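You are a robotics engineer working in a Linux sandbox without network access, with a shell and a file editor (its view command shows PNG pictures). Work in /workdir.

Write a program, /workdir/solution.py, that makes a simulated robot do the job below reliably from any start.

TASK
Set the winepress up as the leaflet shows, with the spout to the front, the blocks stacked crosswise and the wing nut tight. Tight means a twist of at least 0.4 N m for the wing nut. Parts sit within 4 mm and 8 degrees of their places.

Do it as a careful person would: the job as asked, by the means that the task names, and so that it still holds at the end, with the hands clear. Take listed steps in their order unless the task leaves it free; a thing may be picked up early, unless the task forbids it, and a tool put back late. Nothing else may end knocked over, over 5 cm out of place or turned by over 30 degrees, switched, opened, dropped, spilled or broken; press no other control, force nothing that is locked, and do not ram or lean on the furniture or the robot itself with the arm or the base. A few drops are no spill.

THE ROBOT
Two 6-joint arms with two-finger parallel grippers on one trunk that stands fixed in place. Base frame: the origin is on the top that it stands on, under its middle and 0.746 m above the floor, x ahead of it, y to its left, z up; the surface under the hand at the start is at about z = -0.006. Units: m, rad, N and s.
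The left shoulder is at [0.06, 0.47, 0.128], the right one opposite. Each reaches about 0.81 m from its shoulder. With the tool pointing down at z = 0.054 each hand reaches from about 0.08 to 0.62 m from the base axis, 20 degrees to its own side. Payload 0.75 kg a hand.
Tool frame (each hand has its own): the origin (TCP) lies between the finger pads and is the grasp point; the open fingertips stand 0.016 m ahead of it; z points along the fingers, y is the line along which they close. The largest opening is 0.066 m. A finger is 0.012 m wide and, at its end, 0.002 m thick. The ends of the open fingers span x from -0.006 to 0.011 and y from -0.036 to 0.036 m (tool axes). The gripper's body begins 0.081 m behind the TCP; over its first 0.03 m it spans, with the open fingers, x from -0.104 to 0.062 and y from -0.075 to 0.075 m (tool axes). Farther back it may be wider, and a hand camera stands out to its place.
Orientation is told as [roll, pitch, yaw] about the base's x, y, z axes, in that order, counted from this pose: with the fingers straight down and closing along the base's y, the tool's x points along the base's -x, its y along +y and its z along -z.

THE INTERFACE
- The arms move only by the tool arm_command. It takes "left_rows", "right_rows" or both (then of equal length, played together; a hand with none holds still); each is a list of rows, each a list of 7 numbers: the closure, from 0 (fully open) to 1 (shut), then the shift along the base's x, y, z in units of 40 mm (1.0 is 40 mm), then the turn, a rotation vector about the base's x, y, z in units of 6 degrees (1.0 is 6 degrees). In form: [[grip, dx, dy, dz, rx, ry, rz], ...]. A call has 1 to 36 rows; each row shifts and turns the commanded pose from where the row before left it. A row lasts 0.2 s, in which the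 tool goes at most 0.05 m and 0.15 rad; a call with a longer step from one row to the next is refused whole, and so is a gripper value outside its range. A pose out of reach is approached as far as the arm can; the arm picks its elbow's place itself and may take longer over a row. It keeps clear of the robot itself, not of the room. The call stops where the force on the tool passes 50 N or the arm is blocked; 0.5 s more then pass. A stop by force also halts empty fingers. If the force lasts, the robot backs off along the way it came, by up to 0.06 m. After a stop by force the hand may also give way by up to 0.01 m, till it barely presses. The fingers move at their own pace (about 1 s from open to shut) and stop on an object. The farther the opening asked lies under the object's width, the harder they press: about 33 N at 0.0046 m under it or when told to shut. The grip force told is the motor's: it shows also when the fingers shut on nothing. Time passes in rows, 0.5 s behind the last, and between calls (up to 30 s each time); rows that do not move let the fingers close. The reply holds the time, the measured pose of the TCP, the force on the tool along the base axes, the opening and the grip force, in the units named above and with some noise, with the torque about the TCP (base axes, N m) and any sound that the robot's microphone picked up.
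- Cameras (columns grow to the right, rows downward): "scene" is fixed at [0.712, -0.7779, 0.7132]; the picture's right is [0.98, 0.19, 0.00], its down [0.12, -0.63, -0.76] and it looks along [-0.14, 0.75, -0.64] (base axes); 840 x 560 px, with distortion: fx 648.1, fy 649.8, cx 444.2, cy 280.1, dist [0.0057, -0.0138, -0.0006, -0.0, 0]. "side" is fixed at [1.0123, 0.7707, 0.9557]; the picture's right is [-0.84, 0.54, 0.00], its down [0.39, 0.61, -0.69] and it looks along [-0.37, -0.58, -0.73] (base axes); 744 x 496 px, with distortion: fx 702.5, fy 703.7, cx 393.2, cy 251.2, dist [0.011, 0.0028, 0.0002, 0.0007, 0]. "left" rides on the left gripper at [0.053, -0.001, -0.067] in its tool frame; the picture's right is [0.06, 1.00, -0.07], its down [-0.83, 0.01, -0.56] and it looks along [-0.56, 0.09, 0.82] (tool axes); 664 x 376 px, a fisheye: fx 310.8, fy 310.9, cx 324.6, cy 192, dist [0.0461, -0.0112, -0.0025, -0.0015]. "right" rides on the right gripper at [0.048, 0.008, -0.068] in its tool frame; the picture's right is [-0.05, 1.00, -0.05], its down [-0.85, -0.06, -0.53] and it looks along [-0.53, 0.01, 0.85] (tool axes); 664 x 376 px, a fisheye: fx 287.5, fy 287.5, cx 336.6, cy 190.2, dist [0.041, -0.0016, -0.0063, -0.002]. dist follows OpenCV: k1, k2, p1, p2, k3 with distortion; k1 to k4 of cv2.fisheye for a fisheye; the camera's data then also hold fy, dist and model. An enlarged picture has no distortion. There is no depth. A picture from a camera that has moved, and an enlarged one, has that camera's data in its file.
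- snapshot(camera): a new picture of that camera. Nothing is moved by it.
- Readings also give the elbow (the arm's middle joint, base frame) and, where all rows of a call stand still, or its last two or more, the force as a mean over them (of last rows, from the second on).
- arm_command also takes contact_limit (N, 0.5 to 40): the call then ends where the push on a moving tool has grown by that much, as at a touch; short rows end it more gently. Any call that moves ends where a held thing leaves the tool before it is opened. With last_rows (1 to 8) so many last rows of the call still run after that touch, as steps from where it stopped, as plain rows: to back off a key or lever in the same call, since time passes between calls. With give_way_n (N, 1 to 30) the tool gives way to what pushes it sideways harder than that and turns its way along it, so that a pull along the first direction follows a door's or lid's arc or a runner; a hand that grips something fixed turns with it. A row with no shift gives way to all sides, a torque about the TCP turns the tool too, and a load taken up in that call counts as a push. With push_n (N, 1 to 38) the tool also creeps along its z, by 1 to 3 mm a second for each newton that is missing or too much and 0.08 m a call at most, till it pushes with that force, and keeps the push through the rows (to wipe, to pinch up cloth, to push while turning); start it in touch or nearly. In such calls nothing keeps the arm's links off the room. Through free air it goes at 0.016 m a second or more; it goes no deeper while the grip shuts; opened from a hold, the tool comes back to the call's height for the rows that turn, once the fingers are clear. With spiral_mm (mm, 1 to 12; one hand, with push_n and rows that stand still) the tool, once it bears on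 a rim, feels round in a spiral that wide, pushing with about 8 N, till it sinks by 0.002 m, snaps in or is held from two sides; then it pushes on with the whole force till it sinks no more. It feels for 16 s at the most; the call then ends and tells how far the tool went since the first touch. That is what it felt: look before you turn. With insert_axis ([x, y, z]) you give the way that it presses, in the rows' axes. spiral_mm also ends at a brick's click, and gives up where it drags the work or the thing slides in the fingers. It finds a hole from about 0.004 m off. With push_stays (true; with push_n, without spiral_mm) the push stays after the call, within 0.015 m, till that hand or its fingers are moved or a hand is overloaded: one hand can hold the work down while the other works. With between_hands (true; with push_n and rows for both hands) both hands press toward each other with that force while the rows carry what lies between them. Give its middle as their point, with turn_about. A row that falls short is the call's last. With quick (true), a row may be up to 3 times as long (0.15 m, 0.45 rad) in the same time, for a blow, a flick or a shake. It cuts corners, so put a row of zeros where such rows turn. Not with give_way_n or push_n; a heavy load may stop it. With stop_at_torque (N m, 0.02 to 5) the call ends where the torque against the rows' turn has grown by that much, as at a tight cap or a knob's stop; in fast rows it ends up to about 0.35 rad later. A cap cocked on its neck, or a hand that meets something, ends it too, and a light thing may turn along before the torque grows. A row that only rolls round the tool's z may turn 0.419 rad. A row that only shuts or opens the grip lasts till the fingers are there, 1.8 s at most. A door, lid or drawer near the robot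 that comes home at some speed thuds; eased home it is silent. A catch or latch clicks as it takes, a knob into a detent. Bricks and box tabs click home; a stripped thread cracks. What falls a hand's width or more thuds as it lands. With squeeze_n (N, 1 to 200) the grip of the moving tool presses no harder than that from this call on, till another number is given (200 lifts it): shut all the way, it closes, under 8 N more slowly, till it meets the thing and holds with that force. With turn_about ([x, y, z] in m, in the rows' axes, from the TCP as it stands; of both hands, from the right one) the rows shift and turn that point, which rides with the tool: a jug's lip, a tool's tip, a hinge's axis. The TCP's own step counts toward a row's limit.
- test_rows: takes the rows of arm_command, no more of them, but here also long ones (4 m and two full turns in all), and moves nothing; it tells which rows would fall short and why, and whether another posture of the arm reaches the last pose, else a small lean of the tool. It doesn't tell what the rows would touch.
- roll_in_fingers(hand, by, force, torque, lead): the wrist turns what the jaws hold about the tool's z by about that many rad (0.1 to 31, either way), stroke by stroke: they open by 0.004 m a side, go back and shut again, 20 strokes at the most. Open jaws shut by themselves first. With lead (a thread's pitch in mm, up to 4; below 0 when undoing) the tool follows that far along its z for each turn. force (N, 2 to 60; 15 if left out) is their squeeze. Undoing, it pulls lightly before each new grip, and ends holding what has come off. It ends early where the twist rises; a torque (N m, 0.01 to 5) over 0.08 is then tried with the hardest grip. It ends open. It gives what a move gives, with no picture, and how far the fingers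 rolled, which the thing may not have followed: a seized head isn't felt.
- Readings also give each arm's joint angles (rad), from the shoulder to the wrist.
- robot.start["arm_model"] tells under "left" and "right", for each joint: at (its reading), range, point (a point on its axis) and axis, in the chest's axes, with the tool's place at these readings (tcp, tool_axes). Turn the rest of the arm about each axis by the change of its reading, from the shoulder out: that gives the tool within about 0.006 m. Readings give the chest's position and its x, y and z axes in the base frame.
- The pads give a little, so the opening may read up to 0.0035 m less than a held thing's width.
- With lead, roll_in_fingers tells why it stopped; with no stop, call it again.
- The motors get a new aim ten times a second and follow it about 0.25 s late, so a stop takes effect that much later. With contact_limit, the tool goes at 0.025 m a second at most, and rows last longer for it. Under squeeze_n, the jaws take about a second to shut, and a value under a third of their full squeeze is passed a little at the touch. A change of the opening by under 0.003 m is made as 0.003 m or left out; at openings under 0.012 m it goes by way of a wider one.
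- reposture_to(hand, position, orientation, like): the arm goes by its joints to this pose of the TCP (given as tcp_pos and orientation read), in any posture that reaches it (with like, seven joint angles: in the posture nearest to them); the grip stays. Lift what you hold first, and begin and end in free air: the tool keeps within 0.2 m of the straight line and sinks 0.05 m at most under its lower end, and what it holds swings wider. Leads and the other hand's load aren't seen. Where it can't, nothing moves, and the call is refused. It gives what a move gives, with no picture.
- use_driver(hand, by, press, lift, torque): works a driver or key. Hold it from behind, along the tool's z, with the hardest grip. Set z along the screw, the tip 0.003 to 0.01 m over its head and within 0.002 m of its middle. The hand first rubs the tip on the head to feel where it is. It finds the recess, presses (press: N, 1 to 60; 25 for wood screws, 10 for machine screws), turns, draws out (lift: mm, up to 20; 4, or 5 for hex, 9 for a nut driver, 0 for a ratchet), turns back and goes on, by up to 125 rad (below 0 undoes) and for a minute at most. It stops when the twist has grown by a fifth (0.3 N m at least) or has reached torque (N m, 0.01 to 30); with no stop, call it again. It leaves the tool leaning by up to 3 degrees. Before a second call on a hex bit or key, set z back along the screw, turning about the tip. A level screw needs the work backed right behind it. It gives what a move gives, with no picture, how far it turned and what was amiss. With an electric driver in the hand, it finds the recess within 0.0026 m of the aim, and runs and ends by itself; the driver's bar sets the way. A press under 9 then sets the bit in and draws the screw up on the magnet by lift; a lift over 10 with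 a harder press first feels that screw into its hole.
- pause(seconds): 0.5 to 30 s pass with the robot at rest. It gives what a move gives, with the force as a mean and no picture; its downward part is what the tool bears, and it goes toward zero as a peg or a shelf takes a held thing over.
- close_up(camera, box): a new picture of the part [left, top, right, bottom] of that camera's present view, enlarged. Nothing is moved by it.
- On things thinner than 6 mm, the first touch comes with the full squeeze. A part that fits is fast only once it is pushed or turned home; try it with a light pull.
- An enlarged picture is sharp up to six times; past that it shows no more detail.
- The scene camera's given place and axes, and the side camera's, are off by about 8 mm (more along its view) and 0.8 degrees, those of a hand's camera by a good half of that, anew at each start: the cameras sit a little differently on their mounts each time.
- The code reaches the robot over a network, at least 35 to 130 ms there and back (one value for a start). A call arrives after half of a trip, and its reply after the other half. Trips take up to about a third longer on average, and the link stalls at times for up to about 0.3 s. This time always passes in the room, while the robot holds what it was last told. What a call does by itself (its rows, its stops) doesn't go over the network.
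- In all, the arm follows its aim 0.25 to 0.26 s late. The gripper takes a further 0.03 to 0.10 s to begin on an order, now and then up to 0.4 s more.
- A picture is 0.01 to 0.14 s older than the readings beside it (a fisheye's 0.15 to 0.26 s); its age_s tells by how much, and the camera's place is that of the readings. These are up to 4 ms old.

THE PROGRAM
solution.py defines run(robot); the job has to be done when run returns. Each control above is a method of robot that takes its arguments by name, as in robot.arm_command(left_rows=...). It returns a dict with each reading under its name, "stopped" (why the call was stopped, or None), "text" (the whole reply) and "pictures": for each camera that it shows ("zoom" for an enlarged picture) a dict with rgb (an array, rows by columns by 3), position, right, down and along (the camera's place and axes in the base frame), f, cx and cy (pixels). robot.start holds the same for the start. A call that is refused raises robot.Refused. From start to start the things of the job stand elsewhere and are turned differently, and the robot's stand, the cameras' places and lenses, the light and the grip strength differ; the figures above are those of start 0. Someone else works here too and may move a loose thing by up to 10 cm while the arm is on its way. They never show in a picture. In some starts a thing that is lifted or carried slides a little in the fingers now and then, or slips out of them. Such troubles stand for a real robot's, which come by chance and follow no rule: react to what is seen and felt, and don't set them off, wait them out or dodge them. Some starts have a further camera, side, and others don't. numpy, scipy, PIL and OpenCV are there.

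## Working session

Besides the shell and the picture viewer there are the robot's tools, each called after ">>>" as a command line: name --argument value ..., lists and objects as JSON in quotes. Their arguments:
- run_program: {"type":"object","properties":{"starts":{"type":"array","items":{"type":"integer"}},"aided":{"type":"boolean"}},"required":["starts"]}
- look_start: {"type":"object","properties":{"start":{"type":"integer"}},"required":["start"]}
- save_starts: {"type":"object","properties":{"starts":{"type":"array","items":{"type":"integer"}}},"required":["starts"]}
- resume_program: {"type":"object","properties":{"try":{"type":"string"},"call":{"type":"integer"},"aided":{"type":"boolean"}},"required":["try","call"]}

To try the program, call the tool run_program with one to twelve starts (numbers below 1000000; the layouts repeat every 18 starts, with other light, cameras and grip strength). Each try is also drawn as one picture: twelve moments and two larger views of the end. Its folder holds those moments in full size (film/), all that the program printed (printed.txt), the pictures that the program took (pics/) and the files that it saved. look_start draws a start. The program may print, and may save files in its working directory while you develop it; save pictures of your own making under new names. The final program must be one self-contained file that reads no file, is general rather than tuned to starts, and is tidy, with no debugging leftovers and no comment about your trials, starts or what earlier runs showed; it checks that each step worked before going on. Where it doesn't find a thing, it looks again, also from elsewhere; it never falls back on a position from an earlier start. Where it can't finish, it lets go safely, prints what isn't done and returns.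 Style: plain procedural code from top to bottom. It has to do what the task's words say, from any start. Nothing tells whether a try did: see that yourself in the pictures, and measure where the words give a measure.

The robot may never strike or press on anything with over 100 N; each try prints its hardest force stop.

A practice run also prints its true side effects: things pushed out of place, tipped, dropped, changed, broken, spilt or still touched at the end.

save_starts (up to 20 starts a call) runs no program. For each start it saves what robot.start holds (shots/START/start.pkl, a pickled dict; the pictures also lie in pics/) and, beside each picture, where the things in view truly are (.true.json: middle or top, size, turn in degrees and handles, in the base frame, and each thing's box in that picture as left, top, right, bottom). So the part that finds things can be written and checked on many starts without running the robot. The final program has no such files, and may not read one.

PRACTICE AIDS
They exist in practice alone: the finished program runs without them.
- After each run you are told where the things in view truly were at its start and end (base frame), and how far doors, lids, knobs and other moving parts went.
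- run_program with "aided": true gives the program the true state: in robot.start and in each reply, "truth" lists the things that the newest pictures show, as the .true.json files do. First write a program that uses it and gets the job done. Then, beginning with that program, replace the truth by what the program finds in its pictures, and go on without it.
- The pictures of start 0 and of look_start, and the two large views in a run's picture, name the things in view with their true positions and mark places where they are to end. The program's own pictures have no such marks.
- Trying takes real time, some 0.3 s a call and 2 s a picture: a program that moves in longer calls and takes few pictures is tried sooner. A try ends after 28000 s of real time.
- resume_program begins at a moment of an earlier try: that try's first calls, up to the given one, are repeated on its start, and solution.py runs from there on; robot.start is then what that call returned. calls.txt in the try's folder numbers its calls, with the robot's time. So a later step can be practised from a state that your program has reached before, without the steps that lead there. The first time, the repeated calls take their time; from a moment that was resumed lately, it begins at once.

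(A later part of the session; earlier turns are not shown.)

```bash
cd /workdir && export OMP_NUM_THREADS=1 OPENBLAS_NUM_THREADS=1 && grep -n "^def place" -A10 src/b_shapes.py && python3 - <<'E'
p='src/h_nut.py'; s=open(p).read()
s=s.replace('''    free = np.min([tree.query(apply(frame(shifts * part) @ place("stand"), outline), distance_upper_bound=0.05)[0].min(1) for part in (0.5, 1)], 0)
''','''    ways = frame(shifts * np.linspace(0.25, 1, 4)[:, None, None]) @ place("stand")
    free = tree.query(apply(ways, outline), distance_upper_bound=0.05)[0].min((0, 2))
''')
s=s.replace('''    return 0.3 * norm(shifts) + 0.015 * (norm(shifts) > 0.001) + 3 * np.maximum(0.03 - free, 0) + ~over_board(feet, 0.014).all(1)
''','''    barred = (free < 0.006) | ~over_board(feet, 0.014).all(1)
    return 0.3 * norm(shifts) + 0.015 * (norm(shifts) > 0.001) + 3 * np.maximum(0.03 - free, 0) + barred
''')
s=s.replace('''        slide_stand(shift)

''','''        slide_stand(shift)


def make_room():
    """Moves the basket away if it hides the stand's rim and leaves no room for the pan."""
    if carrier("basket") or from_spindle("basket") < 0.14 * scale():
        move_aside("basket", place("stand")[:3, 3])

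''')
open(p,'w').write(s)
p='src/z_run.py'; s=open(p).read()
s=s.replace('''        attempt(find_front)''','''        attempt(make_room)
        attempt(find_front)''')
open(p,'w').write(s)
E
cat > tmp/slides.py <<'E'
_s=slide_stand
def slide_stand(sh):
    _s(sh); OUT.append('shift%s basket %.3f free %.3f'%(sh[:2],from_spindle('basket'),obstacles('stand').query(apply(place('stand'),skin('stand')))[0].min()))
JOB.clear()
def tighten(): return 1
E
(PATCH=tmp/slides.py timeout 550 python3 dev/fake.py 0 1 2 3 4 5 6 7 8 > tmp/l1.txt 2>&1 &) ; sleep 5; PATCH=tmp/slides.py timeout 550 python3 dev/fake.py 9 10 11 12 13 14 15 16 17 > tmp/l2.txt 2>&1; sleep 25; cat tmp/l1.txt tmp/l2.txt; for f in runs/05[3-6]*/log.txt; do n=${f#*start}; n=${n%/*}; echo "$((n%18)) $n $(grep -h SLID $f | sed 's/.*SLID//; s/reach.*//' | tr '\n' ' ')"; done | sort -n
```

```text
204:def place(name):
205-    """The pose of a thing, a finger or a camera in the base frame."""
206-    hand = carrier(name)
207-    if name.startswith("finger"):
208-        return tool(hand) @ frame(Y * reading(hand, "finger_gap") / (2 if "+" in name else -2))
209-    return tool(hand) @ state["belief"][name] if hand else state["belief"][name]
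210-
211-
212-def twist(pivot, axes=np.eye(3)):
213-    """Maps a shift and a turn about a pivot to the same motion told about the base's origin."""
214-    return np.block([[axes, np.cross(np.eye(3), pivot) @ axes], [np.zeros((3, 3)), axes]])
0 stR52 shift[-0.1   0.04] basket 0.187 free 0.050 OK 16 moves 54s
1 stL52 shift[-0.02  0.01] basket 0.185 free 0.029 OK 14 moves 16s
2 stL52 shift[-0.02 -0.04] basket 0.222 free 0.064 OK 15 moves 18s
3 stL52 shift[-0.04  0.05] basket 0.177 free 0.029 OK 16 moves 11s
4 stL52 shift[-0.07  0.06] basket 0.181 free 0.058 OK 16 moves 12s
5 OK 6 moves 5s
6 stL52 shift[-0.02  0.  ] basket 0.236 free 0.047 OK 14 moves 11s
9 stR52 shift[-0.03  0.03] basket 0.185 free 0.046 OK 15 moves 13s
10 stL52 shift[-0.02 -0.04] basket 0.299 free 0.047 OK 15 moves 10s
11 stL52 shift[-0.01  0.01] basket 0.233 free 0.035 OK 14 moves 9s
12 stR52 shift[-0.07  0.  ] basket 0.190 free 0.049 OK 16 moves 12s
13 (16.8) (13.2) stL52 shift[-0.07  0.02] basket 0.167 free 0.031 OK 16 moves 20s
14 stR52 shift[-0.1   0.01] basket 0.221 free 0.042 OK 16 moves 11s
15 stL52 shift[-0.03  0.01] basket 0.197 free 0.040 OK 15 moves 11s
16 (12.7) blL52 <bl4> ~ (5.2) stR52 shift[-0.01  0.05] basket 0.170 free 0.064 OK 25 moves 25s
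17 stL52 shift[-0.12  0.01] basket 0.248 free 0.079 OK 17 moves 6s
0 126  [-100.   40.    0.] went [-96.  37.   2.  -0.   0.  -4.]  
1 109  [-10.  10.   0.] went [-9. 11.  0. -0.  0.  1.]  
2 110  [-20. -40.   0.] went [-18. -36.   0.   0.  -0.  -1.]  
2 92  [-20. -40.   0.] went [-19. -38.  -0.  -0.  -0.  -3.]  
3 111  [-40.  50.   0.] went [-37.  51.  -4.  -0.  -0.  10.]  
3 111  [-40.  50.   0.] went [-40.  50.  -3.  -0.  -0.  -4.]  
3 93  [-40.  50.   0.] went [-38.  48.  -2.  -0.  -0.  -0.]  
4 112  [-60.  60.   0.] went [-59.  61.   0.  -0.   0.  -2.]  
4 94  [-60.  60.   0.] went [-58.  61.  -0.  -0.  -0.  -2.]  
5 113 
5 95 
6 114  [10. 20.  0.] went [ 8. 19.  1. -0.  0. -1.]  
6 96  [-20.   0.   0.] went [-17.   4.   0.  -0.   0.  -1.]  
7 115  [-80.  70.   0.] went [-78.  68.  -0.  -0.  -0.  11.]  
7 97  [-80.  70.   0.] went [-81.  63.   0.  -0.  -0.   7.]  
8 116  [-40.  60.   0.] went [-40.  55.   0.  -0.  -0.  -1.]  
9 117  [-30.  30.   0.] went [-28.  28.   2.   0.   0.   1.]  
9 117  [-30.  30.   0.] went [-28.  29.   2.   0.   0.   4.]  
10 118  [-20. -40.   0.] went [-28. -40.   1.   0.  -0.  -6.]  
11 119  [-10.  10.   0.] went [-8. 12. -1. -0.  0.  0.]  
12 120  [-70.  10.   0.] went [-65.   6.  -1.   0.  -0.  -6.]  
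12 1848  [-70.   0.   0.] went [-65.  -2.  -1.   0.  -0.  -2.]  
12 1848  [-70.  10.   0.] went [-65.   9.  -1.   0.  -0.  -4.]  
13 121  [-100.   70.    0.] went [-102.   72.   -0.    0.   -0.   -3.]  
14 122  [-100.   20.    0.] went [-95.  24.  -1.  -0.  -0.  -2.]  
15 123  [-20.   0.   0.] went [-19.   3.   1.   0.  -0.  -0.]  
15 1923  [-20.   0.   0.] went [-16.   6.   0.  -0.   0.  -0.]  
16 124  [-20. 120.   0.] went [-21. 108.   0.  -0.  -0.  -7.]  
17 107  [-110.   20.    0.] went [-112.   16.   -0.   -0.   -0.    0.]  
17 125  [-110.   20.    0.] went [-105.   25.    1.   -0.   -0.    4.]  
17 89  [-110.   20.    0.] went [-101.   26.   -1.    0.   -0.    3.]  
17 89  [-110.   20.    0.] went [-107.   18.   -0.    0.   -0.    2.]  
```

```bash
cd /workdir && cat tmp/l1.txt | tail -2; sed -n 120,312p src/b_shapes.py
```

```text
5 OK 6 moves 5s
6 stL52 shift[-0.02  0.  ] basket 0.236 free 0.047 OK 14 moves 11s
    return frame(reading(hand, "tcp_pos"), Rotation.from_euler("xyz", reading(hand, "orientation")).as_matrix()) @ FINGERS_DOWN


def read_joints(hand):
    """The joint readings, refined by the pose reading, which has more digits. They are kept with the reply."""
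    if hand not in state["reply"]:
        coarse, fine = np.delete(reading(hand, "joint angles"), 2) * JOINT_SIGNS[hand], posture(hand, read_pose(hand))
        state["reply"][hand] = fine if np.abs(fine - coarse).max() < 0.02 else coarse
    return state["reply"][hand]


def camera_pose(picture):
    axes = np.array([picture["right"], picture["down"], picture["along"]]).T
    return frame(picture["position"], Rotation.from_matrix(axes).as_matrix())


def begin(robot):
    count = 6 * len(ENTRIES)
    state.update(robot=robot, reply=robot.start, lenses=robot.start["pictures"], doubt=np.zeros((count, count)), mass=dict(MASS),
                 belief={}, holder={}, aim={}, seats={}, matches={}, placed=[], missed=[], tried=[], pushes=0, closure=dict.fromkeys(HANDS, 0.0))
    assume("size", np.array([0.97, 1, 1, 1, 1, 1]), [0.03, 0.03, 0.03, 0, 0, 0])
    for camera, picture in state["lenses"].items():
        if camera in HANDS:
            mount = inverse(read_pose(camera)) @ camera_pose(picture)
            assume(f"camera {camera}", mount, [0.003, 0.003, 0.006] + [0.006] * 3, mount[:3, :3])
            assume(f"joints {camera}", np.zeros(6), [0.015, 0.015, 0.02, 0.04, 0.04, 0.04])
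            assume(f"base {camera}", np.zeros(6), [0.006] * 3 + [0.003] * 3)
            assume(f"sway {camera}", np.zeros(6), SWAY)
        else:
            assume(camera, camera_pose(picture), [0.006, 0.006, 0.011] + [0.01] * 3, camera_pose(picture)[:3, :3])


def assume(name, value, spread, axes=np.eye(3)):
    """Starts an entry anew, unrelated to all others."""
    root = np.kron(np.eye(2), axes) * spread
    state["belief"][name] = value
    state["doubt"][entry(name)] = state["doubt"][:, entry(name)] = 0
    state["doubt"][entry(name), entry(name)] = root @ root.T


def saved():
    """What it takes to come back to the present belief."""
    return {"belief": dict(state["belief"]), "doubt": state["doubt"].copy(), "reply": state["reply"]}


def scale():
    return state["belief"]["size"][0]


def factors(name):
    return state["belief"]["size"][SHAPES[kind(name)]["size"]]


def known(names=THINGS):
    return [name for name in names if name in state["belief"]]


def stack():
    """The stand and the parts that have been set on it."""
    return ["stand", *state["seats"]]


def held(hand):
    return next((name for name, holder in state["holder"].items() if holder == hand), None)


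def tool(hand, joints=None):
    """Where the tool truly is, now or at the given joint readings."""
    belief = state["belief"]
    joints = read_joints(hand) if joints is None else joints
    return nudged(links(hand, joints + belief[f"joints {hand}"])[2], belief[f"base {hand}"] + belief[f"sway {hand}"])


def joints_for(hand, pose):
    """The joint readings at which the tool truly has this pose."""
    belief = state["belief"]
    return posture(hand, nudged(pose, -belief[f"base {hand}"] - belief[f"sway {hand}"])) - belief[f"joints {hand}"]


def carrier(name):
    last_word = name.split()[-1]
    return last_word if last_word in HANDS else state["holder"].get(name)


def place(name):
    """The pose of a thing, a finger or a camera in the base frame."""
    hand = carrier(name)
    if name.startswith("finger"):
        return tool(hand) @ frame(Y * reading(hand, "finger_gap") / (2 if "+" in name else -2))
    return tool(hand) @ state["belief"][name] if hand else state["belief"][name]


def twist(pivot, axes=np.eye(3)):
    """Maps a shift and a turn about a pivot to the same motion told about the base's origin."""
    return np.block([[axes, np.cross(np.eye(3), pivot) @ axes], [np.zeros((3, 3)), axes]])


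def influence(name):
    """How each of the filter's numbers moves a thing, a finger or a camera."""
    hand, result = carrier(name), np.zeros((6, len(state["doubt"])))
    parent = tool(hand) if hand else np.eye(4)
    if hand:
        result[:, entry(f"base {hand}")] = result[:, entry(f"sway {hand}")] = twist(parent[:3, 3])
        result[:, entry(f"joints {hand}")] = twist(parent[:3, 3]) @ jacobian(hand, read_joints(hand))
    if name in ENTRIES:
        result[:, entry(name)] = twist(place(name)[:3, 3], parent[:3, :3])
    return result


def corrected(belief, change):
    return {name: nudged(value, change[entry(name)]) if value.ndim == 2 else value + change[entry(name)]
            for name, value in belief.items()}


def loosen(names, spread, pivot=None):
    """Allows that these things have moved together by about so much."""
    motion = twist(place(names[0])[:3, 3] if pivot is None else pivot) * spread
    root = np.zeros((len(state["doubt"]), 6))
    for name in names:
        root[entry(name)] = np.linalg.solve(influence(name)[:, entry(name)], motion)
    state["doubt"] = state["doubt"] + root @ root.T


def hand_over(name, hand):
    """From now on the thing moves with this hand, or with none."""
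    pose, before = place(name), influence(name)
    state["holder"][name] = hand
    state["belief"][name] = inverse(tool(hand)) @ pose if hand else pose
    after, change = influence(name), np.eye(len(state["doubt"]))
    change[entry(name)] += np.linalg.solve(after[:, entry(name)], before - after)
    state["doubt"] = change @ state["doubt"] @ change.T


def rest_on(name, support, height, centred=1.0):
    """Tells the filter that a thing lies level so high above another's origin, and how near to its axis."""
    pose = place(name)
    rows = (inverse(twist(pose[:3, 3])) @ (influence(name) - influence(support)))[:5]
    rows[2, entry("size").start] = -height
    noise = np.diag([centred, centred, 0.0005, 0.004, 0.004]) ** 2
    gain = state["doubt"] @ rows.T @ np.linalg.inv(rows @ state["doubt"] @ rows.T + noise)
    miss = difference(place(support) @ frame(Z * height * scale()), pose)[:5]
    miss[2] += miss[:2] @ place(support)[:2, 2]
    state["belief"] = corrected(state["belief"], gain @ miss)
    state["doubt"] = state["doubt"] - gain @ rows @ state["doubt"]


def note(reply):
    """Takes new readings. The part of an arm's error that goes with its posture fades as it moves."""
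    before = {hand: read_joints(hand) for hand in HANDS}
    state["reply"] = reply
    for hand in HANDS:
        kept, sway = np.exp(-norm(read_joints(hand) - before[hand]) / 1.5), entry(f"sway {hand}")
        state["belief"][f"sway {hand}"] = state["belief"][f"sway {hand}"] * kept
        state["doubt"][sway] *= kept
        state["doubt"][:, sway] *= kept
        state["doubt"][sway, sway] += np.diag(SWAY ** 2) * (1 - kept ** 2)


# ---------------------------------------------------------------- the room that the arms take up

def beads(*strings):
    """Rows of x, y, z and radius for strings of balls, each given in mm as (start, end, radius, count)."""
    return np.concatenate([np.linspace((*a, radius), (*b, radius), count) for a, b, radius, count in strings]) / 1000


UPPER_BEADS = beads(((0, 0, 0), (0, 0, 40), 62, 2), ((0, 0, 90), (0, 0, 240), 32, 7), ((5, 0, 285), (60, 0, 300), 55, 3))
FORE_BEADS = beads(((40, 0, 0), (60, 0, 0), 50, 2), ((100, 0, 0), (300, 0, 0), 33, 9))
HAND_BEADS = beads(((0, 0, -180), (0, 0, -150), 33, 2), ((-10, 0, -125), (-10, 0, -105), 28, 2), ((3, -62, -85), (3, 62, -85), 22, 9),
                   ((-8, -64, -89), (-8, 64, -89), 22, 2), ((14, -64, -89), (14, 64, -89), 22, 2),
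                   ((-52, 0, -121), (-60, 0, -121), 14, 2), ((-76, -10, -120), (-76, 10, -120), 16, 2),
                   ((-95, -10, -108), (-95, 10, -108), 16, 2))
FINGER_BEADS = beads(((-10, 14, -32), (10, 14, -32), 10, 3), ((-15, 16, -48), (22, 16, -48), 12, 4), ((-7, 16, -64), (14, 16, -64), 12, 2))


def body(hand, joints, opening):
    """Centres and radii of balls that fill an arm, all but its fingertips, for one posture or for many."""
    upper, fore, _ = links(hand, joints + state["belief"][f"joints {hand}"])
    one_finger = FINGER_BEADS + [0, opening / 2, 0, 0]
    camera = [*apply(state["belief"][f"camera {hand}"], Z * -0.011), 0.0105]
    at_tool = np.vstack([HAND_BEADS, one_finger, one_finger * [1, -1, 1, 1], camera])
    groups = ((upper, UPPER_BEADS), (fore, FORE_BEADS), (tool(hand, joints), at_tool))
    return (np.concatenate([apply(pose, balls[:, :3]) for pose, balls in groups], -2),
            np.concatenate([balls[:, 3] for _, balls in groups]))


def fingers(hand):
    return [f"finger- {hand}", f"finger+ {hand}"]


def other(hand):
    return "left" if hand == "right" else "right"
```

```bash
cd /workdir && export OMP_NUM_THREADS=1 OPENBLAS_NUM_THREADS=1 && sleep 20; tail -3 tmp/l1.txt; pgrep -f fake.py; python3 - <<'E'
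p='src/b_shapes.py'; s=open(p).read()
s=s.replace('''    return tool(hand) @ state["belief"][name] if hand else state["belief"][name]
''','''    if name not in state["belief"]:
        raise Trouble(f"the {kind(name)} is not to be found")
    return tool(hand) @ state["belief"][name] if hand else state["belief"][name]
''')
open(p,'w').write(s)
E
cat > tmp/near.py <<'E'
_s=slide_stand
def slide_stand(sh):
    _s(sh); p=place('basket'); c=place('stand')[:3,3]; d=(p[:3,3]-c)*[1,1,0]; state['belief']['basket']=frame(unit(d)*.12-d)@p
for k in ('moon','lower','upper','plate','nut'): del JOB[k]
def tighten(): return 1
E
cat > tmp/nobasket.py <<'E'
_f=find_things
def find_things(*a):
    _f(*a); state['belief'].pop('basket',0)
E
PATCH=tmp/near.py timeout 550 python3 dev/fake.py 16 3 12;  PATCH=tmp/nobasket.py timeout 550 python3 dev/fake.py 3
```

```text
6 stL52 shift[-0.02  0.  ] basket 0.236 free 0.047 OK 14 moves 11s
7 (4.7) (19.7) (4.7) blL52 >R52 ~ stR52 shift[-0.08  0.07] basket 0.239 free 0.061 OK 32 moves 32s
8 stL52 shift[-0.03  0.06] basket 0.196 free 0.030 OK 16 moves 9s
16 (12.7) blL52 <bl4> ~ (5.2) stR52 baL15 ~ baR45 ~ paR37 baR45 OK 72 moves 55s
3 stL52 baL15 ~ paR37 baL45 OK 55 moves 24s
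12 stR52 baL15 ~ paR45 (4.9) baL52 (4.1) >R52 OK 60 moves 26s
3 [Mishap: the basket is not to be found.] [Mishap: the basket is not to be found.] [Mishap: the basket is not to be found.] [Mishap: the basket is not to be found.] [Mishap: the basket is not to be found.] [Mishap: the basket is not to be found.] [Mishap: the basket is not to be found.] [Mishap: the basket is not to be found.] [Mishap: the basket is not to be found.] [Mishap: the basket is not to be found.] [Giving up: the basket is not to be found.] [Not done: the pan in place, the basket in place, the half moons in place, the lower blocks in place, the upper blocks in place, the plate in place, the wing nut in place, the wing nut tight.] 124 moves 14s
```

```bash
cd /workdir && ls tmp/*.py | tr '\n' ' '; cat dev/tools.py | head -40
```

```text
tmp/d1.py tmp/d2.py tmp/d3.py tmp/d4.py tmp/d5.py tmp/d6.py tmp/d7.py tmp/d8.py tmp/drops.py tmp/e.py tmp/e1.py tmp/e15x.py tmp/e2.py tmp/e20.py tmp/e21.py tmp/e22.py tmp/e23.py tmp/e24.py tmp/e25.py tmp/e3.py tmp/e4.py tmp/e5.py tmp/e6.py tmp/ed1.py tmp/f.py tmp/final_v1.py tmp/final_v2.py tmp/fork.py tmp/g.py tmp/gaps.py tmp/gaps2.py tmp/heavy.py tmp/k18.py tmp/l.py tmp/level.py tmp/near.py tmp/nobasket.py tmp/p1.py tmp/p2.py tmp/p3.py tmp/p4.py tmp/p_tb.py tmp/pale124.py tmp/q1848.py tmp/resume_tail.py tmp/sag.py tmp/sag2.py tmp/sl124.py tmp/slides.py tmp/spout.py tmp/spout2.py tmp/spout3.py tmp/swing.py tmp/t.py tmp/t1.py tmp/t10.py tmp/t11.py tmp/t12.py tmp/t13.py tmp/t14.py tmp/t15.py tmp/t16.py tmp/t17.py tmp/t2.py tmp/t20.py tmp/t21.py tmp/t22.py tmp/t23.py tmp/t24.py tmp/t25.py tmp/t26.py tmp/t27.py tmp/t28.py tmp/t29.py tmp/t3.py tmp/t30.py tmp/t31.py tmp/t32.py tmp/t33.py tmp/t34.py tmp/t4.py tmp/t40.py tmp/t41.py tmp/t42.py tmp/t43.py tmp/t44.py tmp/t45.py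 tmp/t46.py tmp/t47.py tmp/t48.py tmp/t49.py tmp/t5.py tmp/t50.py tmp/t51.py tmp/t52.py tmp/t53.py tmp/t54.py tmp/t55.py tmp/t56.py tmp/t6.py tmp/t7.py tmp/t8.py tmp/t9.py tmp/unused.py tmp/x1.py tmp/x2.py tmp/x3.py TRUE={'winepress stand':('stand',[0,19.1,107.25]),'juice pan':('pan',[0,-13,14]),'pulp basket':('basket',[0,0,37.5]),'half moon board':('moon',[24.5,0,15]),'press block':('block',[0,0,10]),'pressure plate':('plate',[0,0,11.5]),'wing nut':('nut',[0,0,17]),'winepress work board':('board',[0,0,-5.75]),'winepress leaflet':('leaflet',[0,0,132.5])}
def true_poses(things,s=None):
    out={}; cnt={}
    if s is None: s=[t for t in things if t['name']=='winepress stand'][0]['size'][2]/.2145
    for t in things:
        if t['name'] in TRUE:
            k,mid=TRUE[t['name']]; cnt[k]=cnt.get(k,0)+1; n=f'{k} {cnt[k]}' if k in('moon','block') else k
            out[n]=(frame(t['centre'])@about(Z,t['yaw']*DEG)@frame(-np.array(mid)/1e3*(1 if k in('board','leaflet') else s)),t['tilt'])
    return out,s
def overlay(view,names=None,k=1):
    im=cv2.resize(view['rgb'][...,::-1].copy(),None,fx=k,fy=k,interpolation=cv2.INTER_CUBIC)
    P,_,w,o=visible_edges(view,names or known()+fingers('left')+fingers('right'))
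    for p,a in zip((project(view,P)+.5)*k-.5,w): cv2.circle(im,(int(p[0]*16),int(p[1]*16)),10,(0,255,0) if a==1 else (255,200,0),-1,cv2.LINE_AA,4)
    return im
def sheet(ims,cols,path='/workdir/tmp/a.png',w=520):
    ims=[cv2.resize(i,(w,int(i.shape[0]*w/i.shape[1])),interpolation=cv2.INTER_AREA) for i in ims]; rows=[]
    for i in range(0,len(ims),cols):
        h=max(a.shape[0] for a in ims[i:i+cols]); r=np.zeros((h,w*cols,3),np.uint8)
        for j,a in enumerate(ims[i:i+cols]): r[:a.shape[0],j*w:j*w+w]=a
        rows.append(r)
    cv2.imwrite(path,np.vstack(rows))
```

```bash
cd /workdir && export OMP_NUM_THREADS=1 OPENBLAS_NUM_THREADS=1 && cat > tmp/fuzz.py <<'E'
_so=start_of; MV={}
def skin_at(k,p): return apply(p,SHAPES[kind(k)]['skin'][:1500]*MV['s'])
def clear_of(T,k,p,gap): return cKDTree(np.vstack([skin_at(j,T[j][0]) for j in T if j not in(k,'board')])[:,:2]).query(skin_at(k,p)[:,:2])[0].min()>gap
def start_of(n):
    st,T,s=_so(n%18); R=MV['R']=np.random.default_rng(n); MV['s']=s
    off=frame([*R.normal(0,.008,2),0])
    for k in T: T[k]=(off@T[k][0],0)
    for k in THINGS[2:]:
        for _ in range(30):
            c=apply(T[k][0],SHAPES[kind(k)]['skin'].mean(0))*[1,1,0]
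            p=frame([*R.normal(0,.006,2),0])@frame(c)@about(Z,R.normal(0,.15) if k in BLOCKS else R.uniform(-3.2,3.2))@frame(-c)@T[k][0]
            if clear_of(T,k,p,.012): T[k]=(p,0); break
    MV['who']=R.choice(['stand','pan','basket','moon','block','plate','nut','none']); OUT.append(MV['who'])
    return st,T,s
_g2=grasp
def grasp(n,h,g):
    if kind(n)==MV['who'] and not carrier(n):
        MV['who']=None; R=MV['R']; cur={k:(place(k),0) for k in known(THINGS[1:])}
        for _ in range(200):
            a=R.uniform(0,6.3); d=R.uniform(.04,.1); p=frame([d*np.cos(a),d*np.sin(a),0])@place(n)
            if clear_of(cur,n,p,.015) and (n!='stand' or over_board(skin_at(n,p)).all()) and min(norm((p[:3,3]-SHOULDER[x])[:2]) for x in HANDS)<.72: break
        else: p=place(n)
        OUT.append('MOVED %s %s'%(n,(p[:2,3]-place(n)[:2,3]))); state['belief'][n]=p; T[n]=(p,0); raise Trouble('moved')
    _g2(n,h,g)
_fake=fake
def fake(n):
    try: _fake(n)
    except Exception:
        import traceback; _print(n,'CRASH',*OUT,traceback.format_exc()[-600:],flush=True)
E
(PATCH=tmp/fuzz.py timeout 1700 python3 dev/fake.py $(seq 0 2 70) > tmp/f1.txt 2>&1 &) ; sleep 5; (PATCH=tmp/fuzz.py timeout 1700 python3 dev/fake.py $(seq 1 2 71) > tmp/f2.txt 2>&1 &); sleep 560; cat tmp/f1.txt tmp/f2.txt | cut -c1-420
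```

```text
0 (4.7) stR52 paR45 baL45 MOVED moon 2 [ 0.06 -0.02] [Mishap: moved.] moR45 moR52 blL27 <ba*4> blL27 (4.2) blL52 >R45 (5.4) blL52 >R52 plL61 nuR52 OK 260 moves 68s
2 stL52 paR37 >L45 baL45 MOVED moon 1 [-0.08 -0.01] [Mishap: moved.] moR45 moR27 ~ moR45 moR37 blL27 blL52 blL52 (4.5) blL52 >R45 plL37 nuR45 OK 264 moves 86s
4 stL52 paR45 baL45 moR45 moR15 ~ moR45 blL27 blL27 blL45 >R45 blL52 >R45 MOVED plate [-0.03  0.04] [Mishap: moved.] plL37 nuR52 OK 257 moves 62s
6 MOVED pan [ 0.05 -0.04] [Mishap: moved.] paR45 baL45 moR45 moR15 ~ moR52 blL27 <le4> blL37 blL45 blL52 plL45 (8.5) point nuR52 OK 242 moves 69s
8 MOVED stand [0.   0.08] [Mishap: moved.] (4.0) blL15 ~ stL52 paR45 <mo4> baL45 moR45 >L45 moR45 >L45 (5.8) blL0 (5.6) ~ (7.1) blL27 (6.4) ~ blL52 >R45 blL52 >R45 blL27 blL27 plL37 nuR52 OK 288 moves 97s
10 stL52 paR45 >L45 baL45 moR61 moR45 >L45 blL27 blL37 blL52 blL45 >R61 plL37 MOVED nut [ 0.01 -0.06] [Mishap: moved.] nuR61 OK 253 moves 56s
12 stR52 paR45 baL52 MOVED moon 1 [0.1  0.01] [Mishap: moved.] (6.3) moR63 moR45 >L45 blL45 <pa*4> <ba*6> <mo*4> >R45 blL52 >R45 blL52 blL37 plL52 nuR52 <pa*6> OK 253 moves 77s
1 stL52 paR45 >L45 baL45 MOVED moon 2 [-0.07 -0.01] [Mishap: moved.] moR45 >L45 (4.2) moR15 (4.2) ~ moR61 (7.3) blL45 >R45 blL52 >R45 blL52 blL52 plL37 (4.3) point nuR45 OK 274 moves 74s
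3 (8.8) blL15 <ba4> ~ MOVED stand [ 0.03 -0.06] [Mishap: moved.] stR52 paR45 baL52 moR61 (5.9) moR27 (5.9) ~ moR45 >L45 moL37 (5.6) blL27 (4.3) ~ blR27 <pa*5> blL45 >R45 blL37 blL37 plL52 nuR52 OK 289 moves 94s
5 (8.9) MOVED block 1 [ 0.02 -0.06] [Mishap: moved.] (6.8) (12.4) (6.8) blL37 <st*0> ~ stL52 paR37 baL45 moR45 moR45 blL52 blL27 blL52 >R45 (4.6) blL45 >R45 plL45 nuR45 OK 267 moves 81s
7 (12.0) blL27 ~ stR52 paR45 baL52 moR52 moR15 ~ moR45 blL37 blL37 blL61 blL52 >R45 plL52 nuR45 OK 258 moves 76s
9 stL52 paR45 baL52 MOVED moon 2 [0.07 0.07] [Mishap: moved.] moR45 moR45 blL45 blL45 >R45 blL37 blL52 plL45 (14.1) point nuR37 OK 256 moves 76s
11 stL52 MOVED pan [ 0.04 -0.03] [Mishap: moved.] paR45 baL45 moR45 moR37 blL27 blL27 blL52 >R45 (4.9) blL52 >R45 plL37 (inf) point nuR45 OK 253 moves 59s
13 (inf) (inf) (12.1) stR61 paR45 >L45 baL52 (4.2) moR15 (4.2) ~ moR61 moR46 >L52 blL37 (inf) [Mishap: no grip on the block leads to its place.] blL52 >R61 blL37 (inf) [Mishap: no grip on the block leads to its place.] (inf) [Mishap: no grip on the block leads to its place.] (inf) [Mishap: no grip on the block leads to its place.] (inf) [Mishap: no grip on the block leads to its place.] (inf) [Mishap: no grip on the 
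```

```bash
cd /workdir && sleep 570; cat tmp/f1.txt tmp/f2.txt | wc -l
```

```text
28
```

```bash
cd /workdir && sleep 570; cat tmp/f1.txt tmp/f2.txt | wc -l; cat tmp/f1.txt tmp/f2.txt | sed 's/\[Mishap: moved.\]//' | grep "Mishap\|CRASH\|Not done" | sed 's/\((inf) \[Mishap: no grip on the [a-z]* leads to its place.\] \)\{2,\}/\1.. /g' | cut -c1-700
```

```text
42
13 (inf) (inf) (12.1) stR61 paR45 >L45 baL52 (4.2) moR15 (4.2) ~ moR61 moR46 >L52 blL37 (inf) [Mishap: no grip on the block leads to its place.] blL52 >R61 blL37 (inf) [Mishap: no grip on the block leads to its place.] .. [Giving up: no grip on the block leads to its place.] [Not done: the upper blocks in place, the plate in place, the wing nut in place, the wing nut tight.] 167 moves 78s
33 stL52 paR45 baL45 moR45 (5.7) moR18 ~ moR52 blL27 blL27 blL52 >R45 blL52 >R45 plL37 (inf) [Mishap: no grip on the nut leads to its place.] .. [Giving up: no grip on the nut leads to its place.] [Not done: the wing nut in place, the wing nut tight.] 177 moves 71s
```

```bash
cd /workdir && export OMP_NUM_THREADS=1 OPENBLAS_NUM_THREADS=1 && pkill -f fake.py; cp tmp/fuzz.py tmp/fuzz2.py; cat >> tmp/fuzz2.py <<'E'
_po=put_off
def put_off(n):
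    p=place(n); h=min(HANDS,key=lambda h:norm(p[:3,3]-SHOULDER[h]))
    _print(n,p[:3,3],'reach %.3f'%norm((p[:3,3]-SHOULDER[h])[:2]),'off %.0f'%(wrapped(heading(p)-bearing(h,p[:3,3]),np.pi)/DEG),'near',[(k,round(cKDTree(apply(place(k),skin(k))).query(apply(p,skin(n)))[0].min(),3)) for k in known(THINGS[2:]) if k!=n and norm(middle_of(k)-middle_of(n))<.15])
    pickle.dump({k:v for k,v in state.items() if k not in('robot','lenses')},open('tmp/st_%s.pkl'%kind(n),'wb')); raise SystemExit
E
(PATCH=tmp/fuzz2.py python3 dev/fake.py 13 > tmp/f3.txt 2>&1 &); sleep 5; PATCH=tmp/fuzz2.py python3 dev/fake.py 33; cat tmp/f3.txt; cat > tmp/reaches.py <<'E'
exec(open('dev/off.py').read())
for n in range(18):
    st,T,s=start_of(n); o=[]
    for k in (*BLOCKS,'nut',*MOONS):
        p=T[k][0]; c=apply(p,SHAPES[kind(k)]['skin'].mean(0)); h=min(HANDS,key=lambda h:norm(p[:3,3]-SHOULDER[h])); o.append('%s %.3f/%3.0f'%(k[:2],norm((c-SHOULDER[h])[:2]),wrapped(heading(p)-bearing(h,c)+np.pi/2*(k in MOONS),np.pi)/DEG))
    print(n,*o)
E
python3 tmp/reaches.py
```

```text
nut [ 0.66 -0.04  0.01] reach 0.736 off 77 near []
block 1 [0.65 0.16 0.01] reach 0.663 off 65 near [('block 3', np.float64(0.08))]
0 bl 0.618/ 31 bl 0.574/ 16 bl 0.580/ 18 bl 0.546/ -7 nu 0.636/-74 mo 0.357/ 64 mo 0.443/-70
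1 bl 0.587/ 42 bl 0.547/ 41 bl 0.508/ 33 bl 0.506/ 35 nu 0.643/-78 mo 0.395/ 77 mo 0.493/-63
2 bl 0.546/ 21 bl 0.558/ 31 bl 0.539/ 20 bl 0.494/ 25 nu 0.665/ 62 mo 0.446/ 45 mo 0.578/-43
3 bl 0.598/ 36 bl 0.583/ 33 bl 0.555/ 27 bl 0.515/ 60 nu 0.562/-61 mo 0.264/ 39 mo 0.499/-57
4 bl 0.596/ 24 bl 0.576/ 12 bl 0.550/ 22 bl 0.523/ 16 nu 0.621/ 76 mo 0.409/ 34 mo 0.530/  8
5 bl 0.578/ 46 bl 0.529/ 30 bl 0.516/ 11 bl 0.476/ -6 nu 0.653/ 68 mo 0.357/-81 mo 0.587/ 81
6 bl 0.593/ 38 bl 0.535/ 32 bl 0.533/ 46 bl 0.520/ 17 nu 0.663/-31 mo 0.389/ 58 mo 0.551/-63
7 bl 0.629/ 14 bl 0.617/  8 bl 0.576/  5 bl 0.566/ 21 nu 0.584/-11 mo 0.547/ 12 mo 0.373/-34
8 bl 0.590/ 25 bl 0.525/ 57 bl 0.536/ 19 bl 0.488/ 33 nu 0.659/ 10 mo 0.438/ 90 mo 0.580/-68
9 bl 0.591/  1 bl 0.551/ 40 bl 0.555/  5 bl 0.507/-17 nu 0.646/ 36 mo 0.371/-44 mo 0.565/ 88
10 bl 0.555/ 26 bl 0.547/ 49 bl 0.532/ 36 bl 0.482/ 51 nu 0.691/-39 mo 0.422/  3 mo 0.599/-86
11 bl 0.560/ 36 bl 0.525/ 26 bl 0.541/ 24 bl 0.487/ 23 nu 0.654/-32 mo 0.366/ 57 mo 0.566/-86
12 bl 0.639/ 41 bl 0.560/ 31 bl 0.554/ 25 bl 0.532/-17 nu 0.675/ 89 mo 0.620/ 42 mo 0.521/ 56
13 bl 0.631/ 52 bl 0.594/ 45 bl 0.579/ 40 bl 0.564/ -1 nu 0.635/-29 mo 0.410/ 10 mo 0.492/ 83
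14 bl 0.545/ 19 bl 0.526/ 56 bl 0.508/ 53 bl 0.474/  7 nu 0.604/ 85 mo 0.392/-71 mo 0.485/-82
15 bl 0.552/ 36 bl 0.513/ 53 bl 0.493/ 33 bl 0.491/ 19 nu 0.735/ 63 mo 0.422/-31 mo 0.579/-17
16 bl 0.671/ 30 bl 0.614/ 52 bl 0.575/ 41 bl 0.561/ 49 nu 0.538/ 61 mo 0.328/ 46 mo 0.570/-73
17 bl 0.557/ 29 bl 0.552/ 31 bl 0.532/ 38 bl 0.473/ 56 nu 0.634/ 67 mo 0.506/-11 mo 0.590/-81
```

```bash
cd /workdir && export OMP_NUM_THREADS=1 OPENBLAS_NUM_THREADS=1 && cat > tmp/feas.py <<'E'
exec(open('dev/off.py').read())
st,T,s=start_of(13); state.update(pickle.load(open('tmp/st_block.pkl','rb'))); state['tried']=[]
for k in BLOCKS[1:]:
    if k not in stack(): state['belief'].pop(k,0)
n='block 1'; z=place(n)[2,3]; az=bearing('left',place(n)[:3,3])
for r in (.56,.58,.6,.62,.64,.66,.68,.70,.72):
    o=[]
    for off in (0,20,30,40,50,60,70,80,90):
        c=SHOULDER['left']+r*np.array([np.cos(az),np.sin(az),0]); c[2]=z
        state['belief'][n]=frame(c)@about(Z,az+off*DEG)
        o.append('%5.1f'%best_plan(n,[g for sl in vacant('lower') for g in sl])[0])
    print(r,*o,flush=True)
E
timeout 570 python3 tmp/feas.py
```

```text
0.56   6.9   3.8   4.2   6.7   7.1   7.7   9.9  16.3  16.5
0.58   7.2   4.0   5.3   7.3   8.0  11.6  16.6  17.4  18.0
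0.6   7.5   5.1   7.8   8.3  12.0  17.1  18.7   inf   inf
0.62   8.2   5.0   8.1  10.7  17.6  20.1   inf   inf   inf
0.64   8.3   7.3   9.5  14.6  20.1   inf   inf   inf   inf
0.66   4.9   8.2  13.5  16.0   inf   inf   inf   inf   inf
0.68   4.6   8.5  14.5  19.0   inf   inf   inf   inf   inf
0.7   4.3   9.7  16.2  23.9   inf   inf   inf   inf   inf
0.72   4.6  12.1  19.9   inf   inf   inf   inf   inf   inf
```

```bash
cd /workdir && export OMP_NUM_THREADS=1 OPENBLAS_NUM_THREADS=1 && rm -rf tmp/src_bak14 && cp -r src tmp/src_bak14 && cat > tmp/e30.py <<'E'
p='src/h_nut.py'; s=open(p).read()
a=s.index('def cranking('); b=s.index('def over_nut(')
s=s[:a]+'''def cranking(name, stance, angles, height=0.0):
    """Tool poses that put the shut fingertips on the circle of the nut's wings, or of a block's ends, at these azimuths.

    A stance is the azimuth that the fingers point to, their tilt, and how much more they tilt on the far side.
    """
    azimuth, tilt, more = stance
    tips = place(name)[:3, 3] + swept((0.035 * scale(), (0.026 if name == "nut" else 0.012) * scale() + height), angles)
    return frame(tips) @ pointing(azimuth, tilt + more * np.cos(angles - azimuth)) @ frame(-FINGERTIP)


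def crank(name, hand, stance, angles):
    """Sets the shut fingertips down beside a part's end, leads them through these azimuths and takes them away."""
    open_to(hand, 0)
    glide(hand, cranking(name, stance, angles, HOP)[0])
    settle(hand, cranking(name, stance, angles)[0], 0.004, 0.003)
    drive(hand, joints_for(hand, cranking(name, stance, np.r_[angles[1:], angles[-2:-6:-1]])))
    back_off(hand)


def pushes_round(name, hand, off):
    """The cost, stance and azimuths of each way to push a lying part round by this angle, or failing that by a share of it.

    An end is pushed away where the arm reaches so far. Fingers that draw a wing near bear on its top, so that the nut
    pivots on its rim: it turns farther than they go, and may tip.
    """
    far, tree, ways = bearing(hand, place(name)[:3, 3]), obstacles(name), []
    for turning, drawn, rest in product((off, off - np.sign(off) * np.pi), (False, True), (0, 0.75)):
        short = max(rest, 0.4 * (drawn and name == "nut")) * abs(turning)
        arc = np.linspace(abs(turning) + (42 if name == "nut" else 52) * DEG, 17 * DEG + short, int(abs(turning) / (8 * DEG)) + 5)
        angles = far + np.pi * drawn + np.sign(turning) * arc
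        for tilt, more in np.array([(25, 0), (33, 0), (41, 0), (48, 0), (46, 6), (50, 6), (53, 6), (56, 7), (59, 7)]) * DEG:
            joints = joints_for(hand, cranking(name, (far, tilt, more), angles))
            if np.isfinite(strain(joints, 0.5)).all():
                cost = (strain(joints, 0.5) + 3 * crowding(hand, joints, 0, tree)).max() + (tilt + more) / (40 * DEG)
                ways += [(cost + abs(turning) * (1 + 3 * drawn) + 20 * rest, (far, tilt, more), angles)] if cost < 6 else []
    return ways


def points(name):
    """Pushes the lying nut or a block round until it points at the nearer shoulder. Tells whether there was a need and a way."""
    hand = min(HANDS, key=lambda hand: norm(place(name)[:3, 3] - SHOULDER[hand]))
    off = wrapped(heading(place(name)) - bearing(hand, place(name)[:3, 3]), np.pi)
    ways = pushes_round(name, hand, off) if abs(off) > 25 * DEG else []
    if not ways:
        return False
    _, stance, angles = min(ways, key=lambda way: way[0])
    stand_by(other(hand), cranking(name, stance, angles))
    open_to(hand, FULL_OPENING)
    travel(hand, backed_off(cranking(name, stance, angles)[0]))
    find_again(name, hand)
    crank(name, hand, stance, angles)
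    open_to(hand, FULL_OPENING)
    state["pushed"].append(name)
    views = views_of(name, hand, "scene")
    del state["belief"][name]
    find_things(views[:1], views[1:])
    survey()
    return True


'''+s[b:]
s=s.replace('cranking(stance, angles, HOP)), 0.3)','cranking("nut", stance, angles, HOP)), 0.3)').replace('crank(hand, stances[','crank("nut", hand, stances[')
s=s.replace('''# ---------------------------------------------------------------- the nut
''','''# ---------------------------------------------------------------- turning things with the fingertips
''')
open(p,'w').write(s)
p='src/g_skills.py'; s=open(p).read()
s=s.replace('''    if cost > 4 + state["pushes"] and name == "nut" and lies_apart(name) and points_nut():
''','''    if cost > {"nut": 4, "block": 18}.get(kind(name), np.inf) + state["pushed"].count(name) and lies_apart(name) and points(name):
''')
open(p,'w').write(s)
p='src/b_shapes.py'; s=open(p).read()
s=s.replace('pushes=0','pushed=[]')
open(p,'w').write(s)
p='dev/fake.py'; s=open(p).read()
s=s.replace("best_turned(k,T[k][0],0) if state['pushes'] else T[k][0]","pointed(k,T[k][0]) if k in state['pushed'] else T[k][0]")
s=s.replace("""    if n!='nut' or n in stack(): return p
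""","""    return p
def pointed(n,p):
""")
open(p,'w').write(s)
E
python3 tmp/e30.py; grep -n "pushes\|points_nut\|crank\|\bpoints\b *=\|def .*\bpoints\b" src/*.py dev/*.py | grep -v "^dev/sol.py" | cut -c1-170
```

```text
src/a_geometry.py:42:def apply(pose, points):
src/a_geometry.py:80:    points = start + (np.arange(count)[:, None] + 0.5) / count * (end - start)
src/c_vision.py:7:def project(lens, points):
src/c_vision.py:57:def edge_pixels(view, points, along):
src/c_vision.py:76:def behind_faces(points, faces):
src/c_vision.py:86:def hidden(points, screen):
src/c_vision.py:99:def facing(model, points, viewpoint):
src/c_vision.py:113:        points = apply(pose, model["points"] * factors(name))
src/c_vision.py:143:def slopes(view, edges, points):
src/e_motion.py:140:def over_board(points, border=0.0):
src/e_motion.py:144:def clearance(points, tree, horizon):
src/g_search.py:14:    points = apply(inverse(place(eye(view["camera"]))), np.dstack([x, y, np.full(x.shape, height)]))
src/g_search.py:137:        points = apply(pose, np.dstack([*np.meshgrid(along, across), np.zeros((len(across), len(along)))]))
src/h_nut.py:92:def cranking(name, stance, angles, height=0.0):
src/h_nut.py:102:def crank(name, hand, stance, angles):
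src/h_nut.py:105:    glide(hand, cranking(name, stance, angles, HOP)[0])
src/h_nut.py:106:    settle(hand, cranking(name, stance, angles)[0], 0.004, 0.003)
src/h_nut.py:107:    drive(hand, joints_for(hand, cranking(name, stance, np.r_[angles[1:], angles[-2:-6:-1]])))
src/h_nut.py:111:def pushes_round(name, hand, off):
src/h_nut.py:123:            joints = joints_for(hand, cranking(name, (far, tilt, more), angles))
src/h_nut.py:130:def points(name):
src/h_nut.py:134:    ways = pushes_round(name, hand, off) if abs(off) > 25 * DEG else []
src/h_nut.py:138:    stand_by(other(hand), cranking(name, stance, angles))
src/h_nut.py:140:    travel(hand, backed_off(cranking(name, stance, angles)[0]))
src/h_nut.py:142:    crank(name, hand, stance, angles)
src/h_nut.py:181:    costs = [strain(joints_for(hand, cranking("nut", stance, angles, HOP)), 0.3).max() + 100 * stance[1] for stance in stances]
src/h_nut.py:182:    crank("nut", hand, stances[np.argmin(costs)], angles)
dev/e5.py:27:        play(h,[tik(h,at(a0-a-180*k,z-.003*(a+180*k)/360),R) for a in range(10,181,10)]); print((true(h)[0]-at(a0-180*k-180,z-.0015*(k+1)))*1e3,tau(S['r'],h)
```

```bash
cd /workdir && export OMP_NUM_THREADS=1 OPENBLAS_NUM_THREADS=1 && sed -i 's/^def points(name)/def aligns(name)/' src/h_nut.py && sed -i 's/and points(name):/and aligns(name):/' src/g_skills.py && grep -n "pushes\|points_nut\|crank" dev/hooks.py dev/fake.py | cut -c1-200; cat > tmp/feas2.py <<'E'
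exec(open('dev/off.py').read())
for what,n,h,lay in(('block','block 1','left',13),('nut','nut','right',15)):
    st,T,s=start_of(lay); state.update(pickle.load(open(f'tmp/st_{what}.pkl','rb'))); state['tried']=[]
    for k in BLOCKS[1:]:
        if k not in stack(): state['belief'].pop(k,0)
    z=place(n)[2,3]; az=bearing(h,place(n)[:3,3])
    for r in (.58,.6,.62,.64,.66,.68,.70,.72,.735,.75):
        o=[]
        for off in (30,40,50,60,70,80,89):
            c=SHOULDER[h]+r*np.array([np.cos(az),np.sin(az),0]); c[2]=z
            state['belief'][n]=frame(c)@about(Z,az+off*DEG)
            w=pushes_round(n,h,off*DEG)
            if w: c,stn,a=min(w,key=lambda x:x[0]); o.append('%4.1f t%2.0f %4.0f>%4.0f'%(c,stn[1]/DEG,wrapped(a[0]-az)/DEG,wrapped(a[-1]-az)/DEG))
            else: o.append(' '*17+'-')
        print(r,' | '.join(o),flush=True)
E
python3 tmp/feas2.py; (PATCH=tmp/fuzz.py python3 dev/fake.py 13 > tmp/f3.txt 2>&1 &); sleep 5; PATCH=tmp/fuzz.py python3 dev/fake.py 33; sleep 10; cat tmp/f3.txt
```

```text
0.58  1.1 t25   82>  17 |  1.3 t25   92>  17 |  1.5 t25  102>  17 |  1.7 t25  112>  17 |  1.8 t25  122>  17 |  2.0 t25  132>  17 |  2.2 t25  141>  17
0.6  1.3 t25   82>  17 |  1.5 t25   92>  17 |  1.7 t25  102>  17 |  1.9 t25  112>  17 |  2.0 t25  122>  17 |  2.2 t25  132>  17 |  2.4 t25  141>  17
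0.62  1.4 t33   82>  17 |  1.5 t33   92>  17 |  1.7 t33  102>  17 |  1.9 t33  112>  17 |  2.1 t33  122>  17 |  2.2 t33  132>  17 |  2.4 t33  141>  17
0.64  1.6 t41   82>  17 |  1.8 t41   92>  17 |  2.0 t41  102>  17 |  2.2 t41  112>  17 |  2.4 t41  122>  17 |  2.6 t41  132>  17 |  2.8 t41  141>  17
0.66  2.1 t41   82>  17 |  2.3 t41   92>  17 |  2.4 t41  102>  17 |  2.6 t41  112>  17 |  2.8 t41  122>  17 |  3.0 t41  132>  17 |  3.1 t41  141>  17
0.68  2.3 t48   82>  17 |  2.4 t48   92>  17 |  2.6 t48  102>  17 |  2.8 t48  112>  17 |  3.0 t46  122>  17 |  3.1 t46  132>  17 |  3.3 t46  141>  17
0.7  3.5 t46   82>  17 |  3.7 t46   92>  17 |  3.9 t46  102>  17 |  4.0 t46  112>  17 |  4.2 t46  122>  17 |  4.4 t46  132>  17 |  4.5 t46  141>  17
0.72 21.1 t50  158>-130 | 22.4 t50  168>-122 |                  - | 19.4 t50  112>  62 | 19.2 t50  122>  70 | 18.9 t53  132>  77 | 18.8 t53  141>  84
0.735 22.7 t53  158>-130 |                  - |                  - |                  - |                  - |                  - | 20.1 t53  141>  84
0.75                  - |                  - |                  - |                  - |                  - |                  - |                  -
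0.58  1.1 t25   72>  17 |  1.3 t25   82>  17 |  1.5 t25   92>  17 |  1.7 t25  102>  17 |  1.8 t25  112>  17 |  2.0 t25  122>  17 |  2.2 t25  131>  17
0.6  1.3 t33   72>  17 |  1.5 t33   82>  17 |  1.7 t33   92>  17 |  1.9 t33  102>  17 |  2.0 t33  112>  17 |  2.2 t33  122>  17 |  2.4 t33  131>  17
0.62  1.4 t33   72>  17 |  1.5 t33   82>  17 |  1.7 t33   92>  17 |  1.9 t33  102>  17 |  2.1 t33  112>  17 |  2.2 t33  122>  17 |  2.4 t33  131>  17
0.64  1.5 t41   72>  17 |  1.7 t41   82>  17 |  1.9 t41   92>  17 |  2.1 t41  102>  17 |  2.3 t41  112>  17 |  2.5 t41  122>  17 |  2.7 t41  131>  17
0.66  2.9 t33 -108>-151 |  3.6 t46   82>  17 |  3.8 t46   92>  17 |  3.7 t41 -162> -17 |  3.6 t41 -152> -17 |  3.4 t41 -142> -17 |  3.2 t41 -133> -17
0.68  3.1 t41 -108>-151 |  3.8 t41  -98>-147 |  3.9 t46 -172> -17 |  3.8 t46 -162> -17 |  3.6 t46 -152> -17 |  3.4 t46 -142> -17 |  3.2 t46 -133> -17
0.7  3.5 t46 -108>-151 |  4.2 t46  -98>-147 |  4.8 t50 -172> -17 |  4.6 t50 -162> -17 |  4.5 t50 -152> -17 |  4.3 t50 -142> -17 |  4.1 t50 -133> -17
0.72  3.7 t48 -108>-151 |  4.7 t53  -98>-147 |  5.6 t53  -88>-143 |  6.5 t53  -78>-139 |  7.5 t53  -68>-135 |  8.6 t53  -58>-131 |  9.5 t53  -49>-127
0.735  4.4 t56 -108>-151 |  5.4 t56  -98>-147 |  6.4 t56  -88>-143 |  7.6 t56  -78>-139 |  8.7 t56  -68>-135 | 19.6 t56 -142> -92 | 19.7 t56 -133> -85
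0.75  5.3 t59 -108>-151 |  6.5 t59  -98>-147 | 20.3 t59 -172>-114 | 20.4 t59 -162>-107 | 20.6 t59 -152>-100 | 20.8 t59 -142> -92 |                  -
33 stL52 paR45 baL45 moR45 (5.7) moR18 ~ moR52 blL27 blL27 blL52 >R45 blL52 >R45 plL37 (inf) point nuR52 OK 261 moves 70s
13 (inf) (inf) (12.1) stR61 paR45 >L45 baL52 (4.2) moR15 (4.2) ~ moR61 moR46 >L52 blL37 (inf) point (4.9) blL45 >R61 blL52 blL37 MOVED plate [-0.04  0.04] [Mishap: moved.] plL61 nuR52 OK 268 moves 75s
```

```bash
cd /workdir && export OMP_NUM_THREADS=1 OPENBLAS_NUM_THREADS=1 && tail -22 dev/hooks.py | cut -c1-260; cat >> dev/hooks.py <<'E'
def _off(n):
    h=min(HANDS,key=lambda h:norm(place(n)[:3,3]-SHOULDER[h])); return 'at %s reach %.3f off %.0f'%(place(n)[:3,3]*1e3,norm((place(n)[:3,3]-SHOULDER[h])[:2]),wrapped(heading(place(n))-bearing(h,place(n)[:3,3]),np.pi)/DEG)
wrap('aligns',lambda r,n:log('ALIGNED',r,n,known([n]) and _off(n)),lambda n:log('ALIGN',n,_off(n)))
E
python3 build.py dev/tools.py dev/hooks.py && sed -i 's/{"nut": 4, "block": 18}/{"nut": 4, "block": 5.5}/' solution.py && grep -c '"block": 5.5' solution.py && python3 -c "import ast;ast.parse(open('solution.py').read())"
```

```text
    u=[]
    for t in SEEN[::-1]:
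        if sum(t['name']==w['name'] for w in u)<{'press block':4,'half moon board':2}.get(t['name'],1) and not any(norm(np.subtract(t['centre'],w['centre']))<.004 for w in u): u.append(t)
    T,s=true_poses(u); S0[0]=s; o=[]; st=place('stand')[:3,3]-T['stand'][0][:3,3]
    for k in known():
        mid=skin(k).mean(0); ms=[m for m in T if kind(m)==kind(k)]
        if ms:
            m=min(ms,key=lambda m:norm(middle_of(k)-apply(T[m][0],mid))); d=(middle_of(k)-apply(T[m][0],mid)-st)*1e3
            y=wrapped(heading(place(k))-heading(T[m][0]),({'board':180,'leaflet':360}.get(k) or SEARCHES[kind(k)][0])*DEG)/DEG
            if norm(d)>6 or abs(y)>4: o.append(f'{k} {d.round()} y{y:.0f}')
    log('SURVEY missing',[k for k in THINGS if not known([k])],'s %.3f/%.3f'%(scale(),s),(st*1e3).round(),'front %.0f'%(wrapped(heading(place('stand'))-heading(T['stand'][0]))/DEG),*o,'wall %.0f'%(time.time()-T0))
wrap('picture',lambda v,*a:SEEN.extend(TRUTH[0] or []))
for _n in ('survey','find_front','slide_between_arms'): wrap(_n,_things)
wrap('recover',before=lambda:(log('RECOVER'),dump('recover%d'%CALLS[0],call=CALLS[0])))
_loosen=loosen
def _st(): return [(t['centre'][:2],t['yaw'],t['tilt']) for t in TRUTH[0] or [] if t['name']=='winepress stand']
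NT=[0]
def _nt(t): a=t[NT[0] if NT[0]<len(t) else 0:]; NT[0]=len(t); return a
for _n in ('wind','spin'): wrap(_n,lambda r,h:log('WIND',h,' '.join('%.0f'%(x*100) for x in r or [0]),int(r is not None),'gap %.1f'%((difference(place('nut'),place('plate'))[2]-.023*scale())*1e3),'yaw %.0f'%(heading(place('nut'))/DEG),tyaw('wing nut'),_st(),st
SB=[0]
wrap('slide_stand',lambda r,s:log('SLID',s*1e3,'went',mm(difference(place('stand'),SB[0])).round(),'reach',[round(float(reach_to(h,0)),3) for h in HANDS],_st()),before=lambda s:SB.__setitem__(0,place('stand')))
wrap('misplaced',lambda r:log('MISPLACED',r,stack_truth()))
1
```

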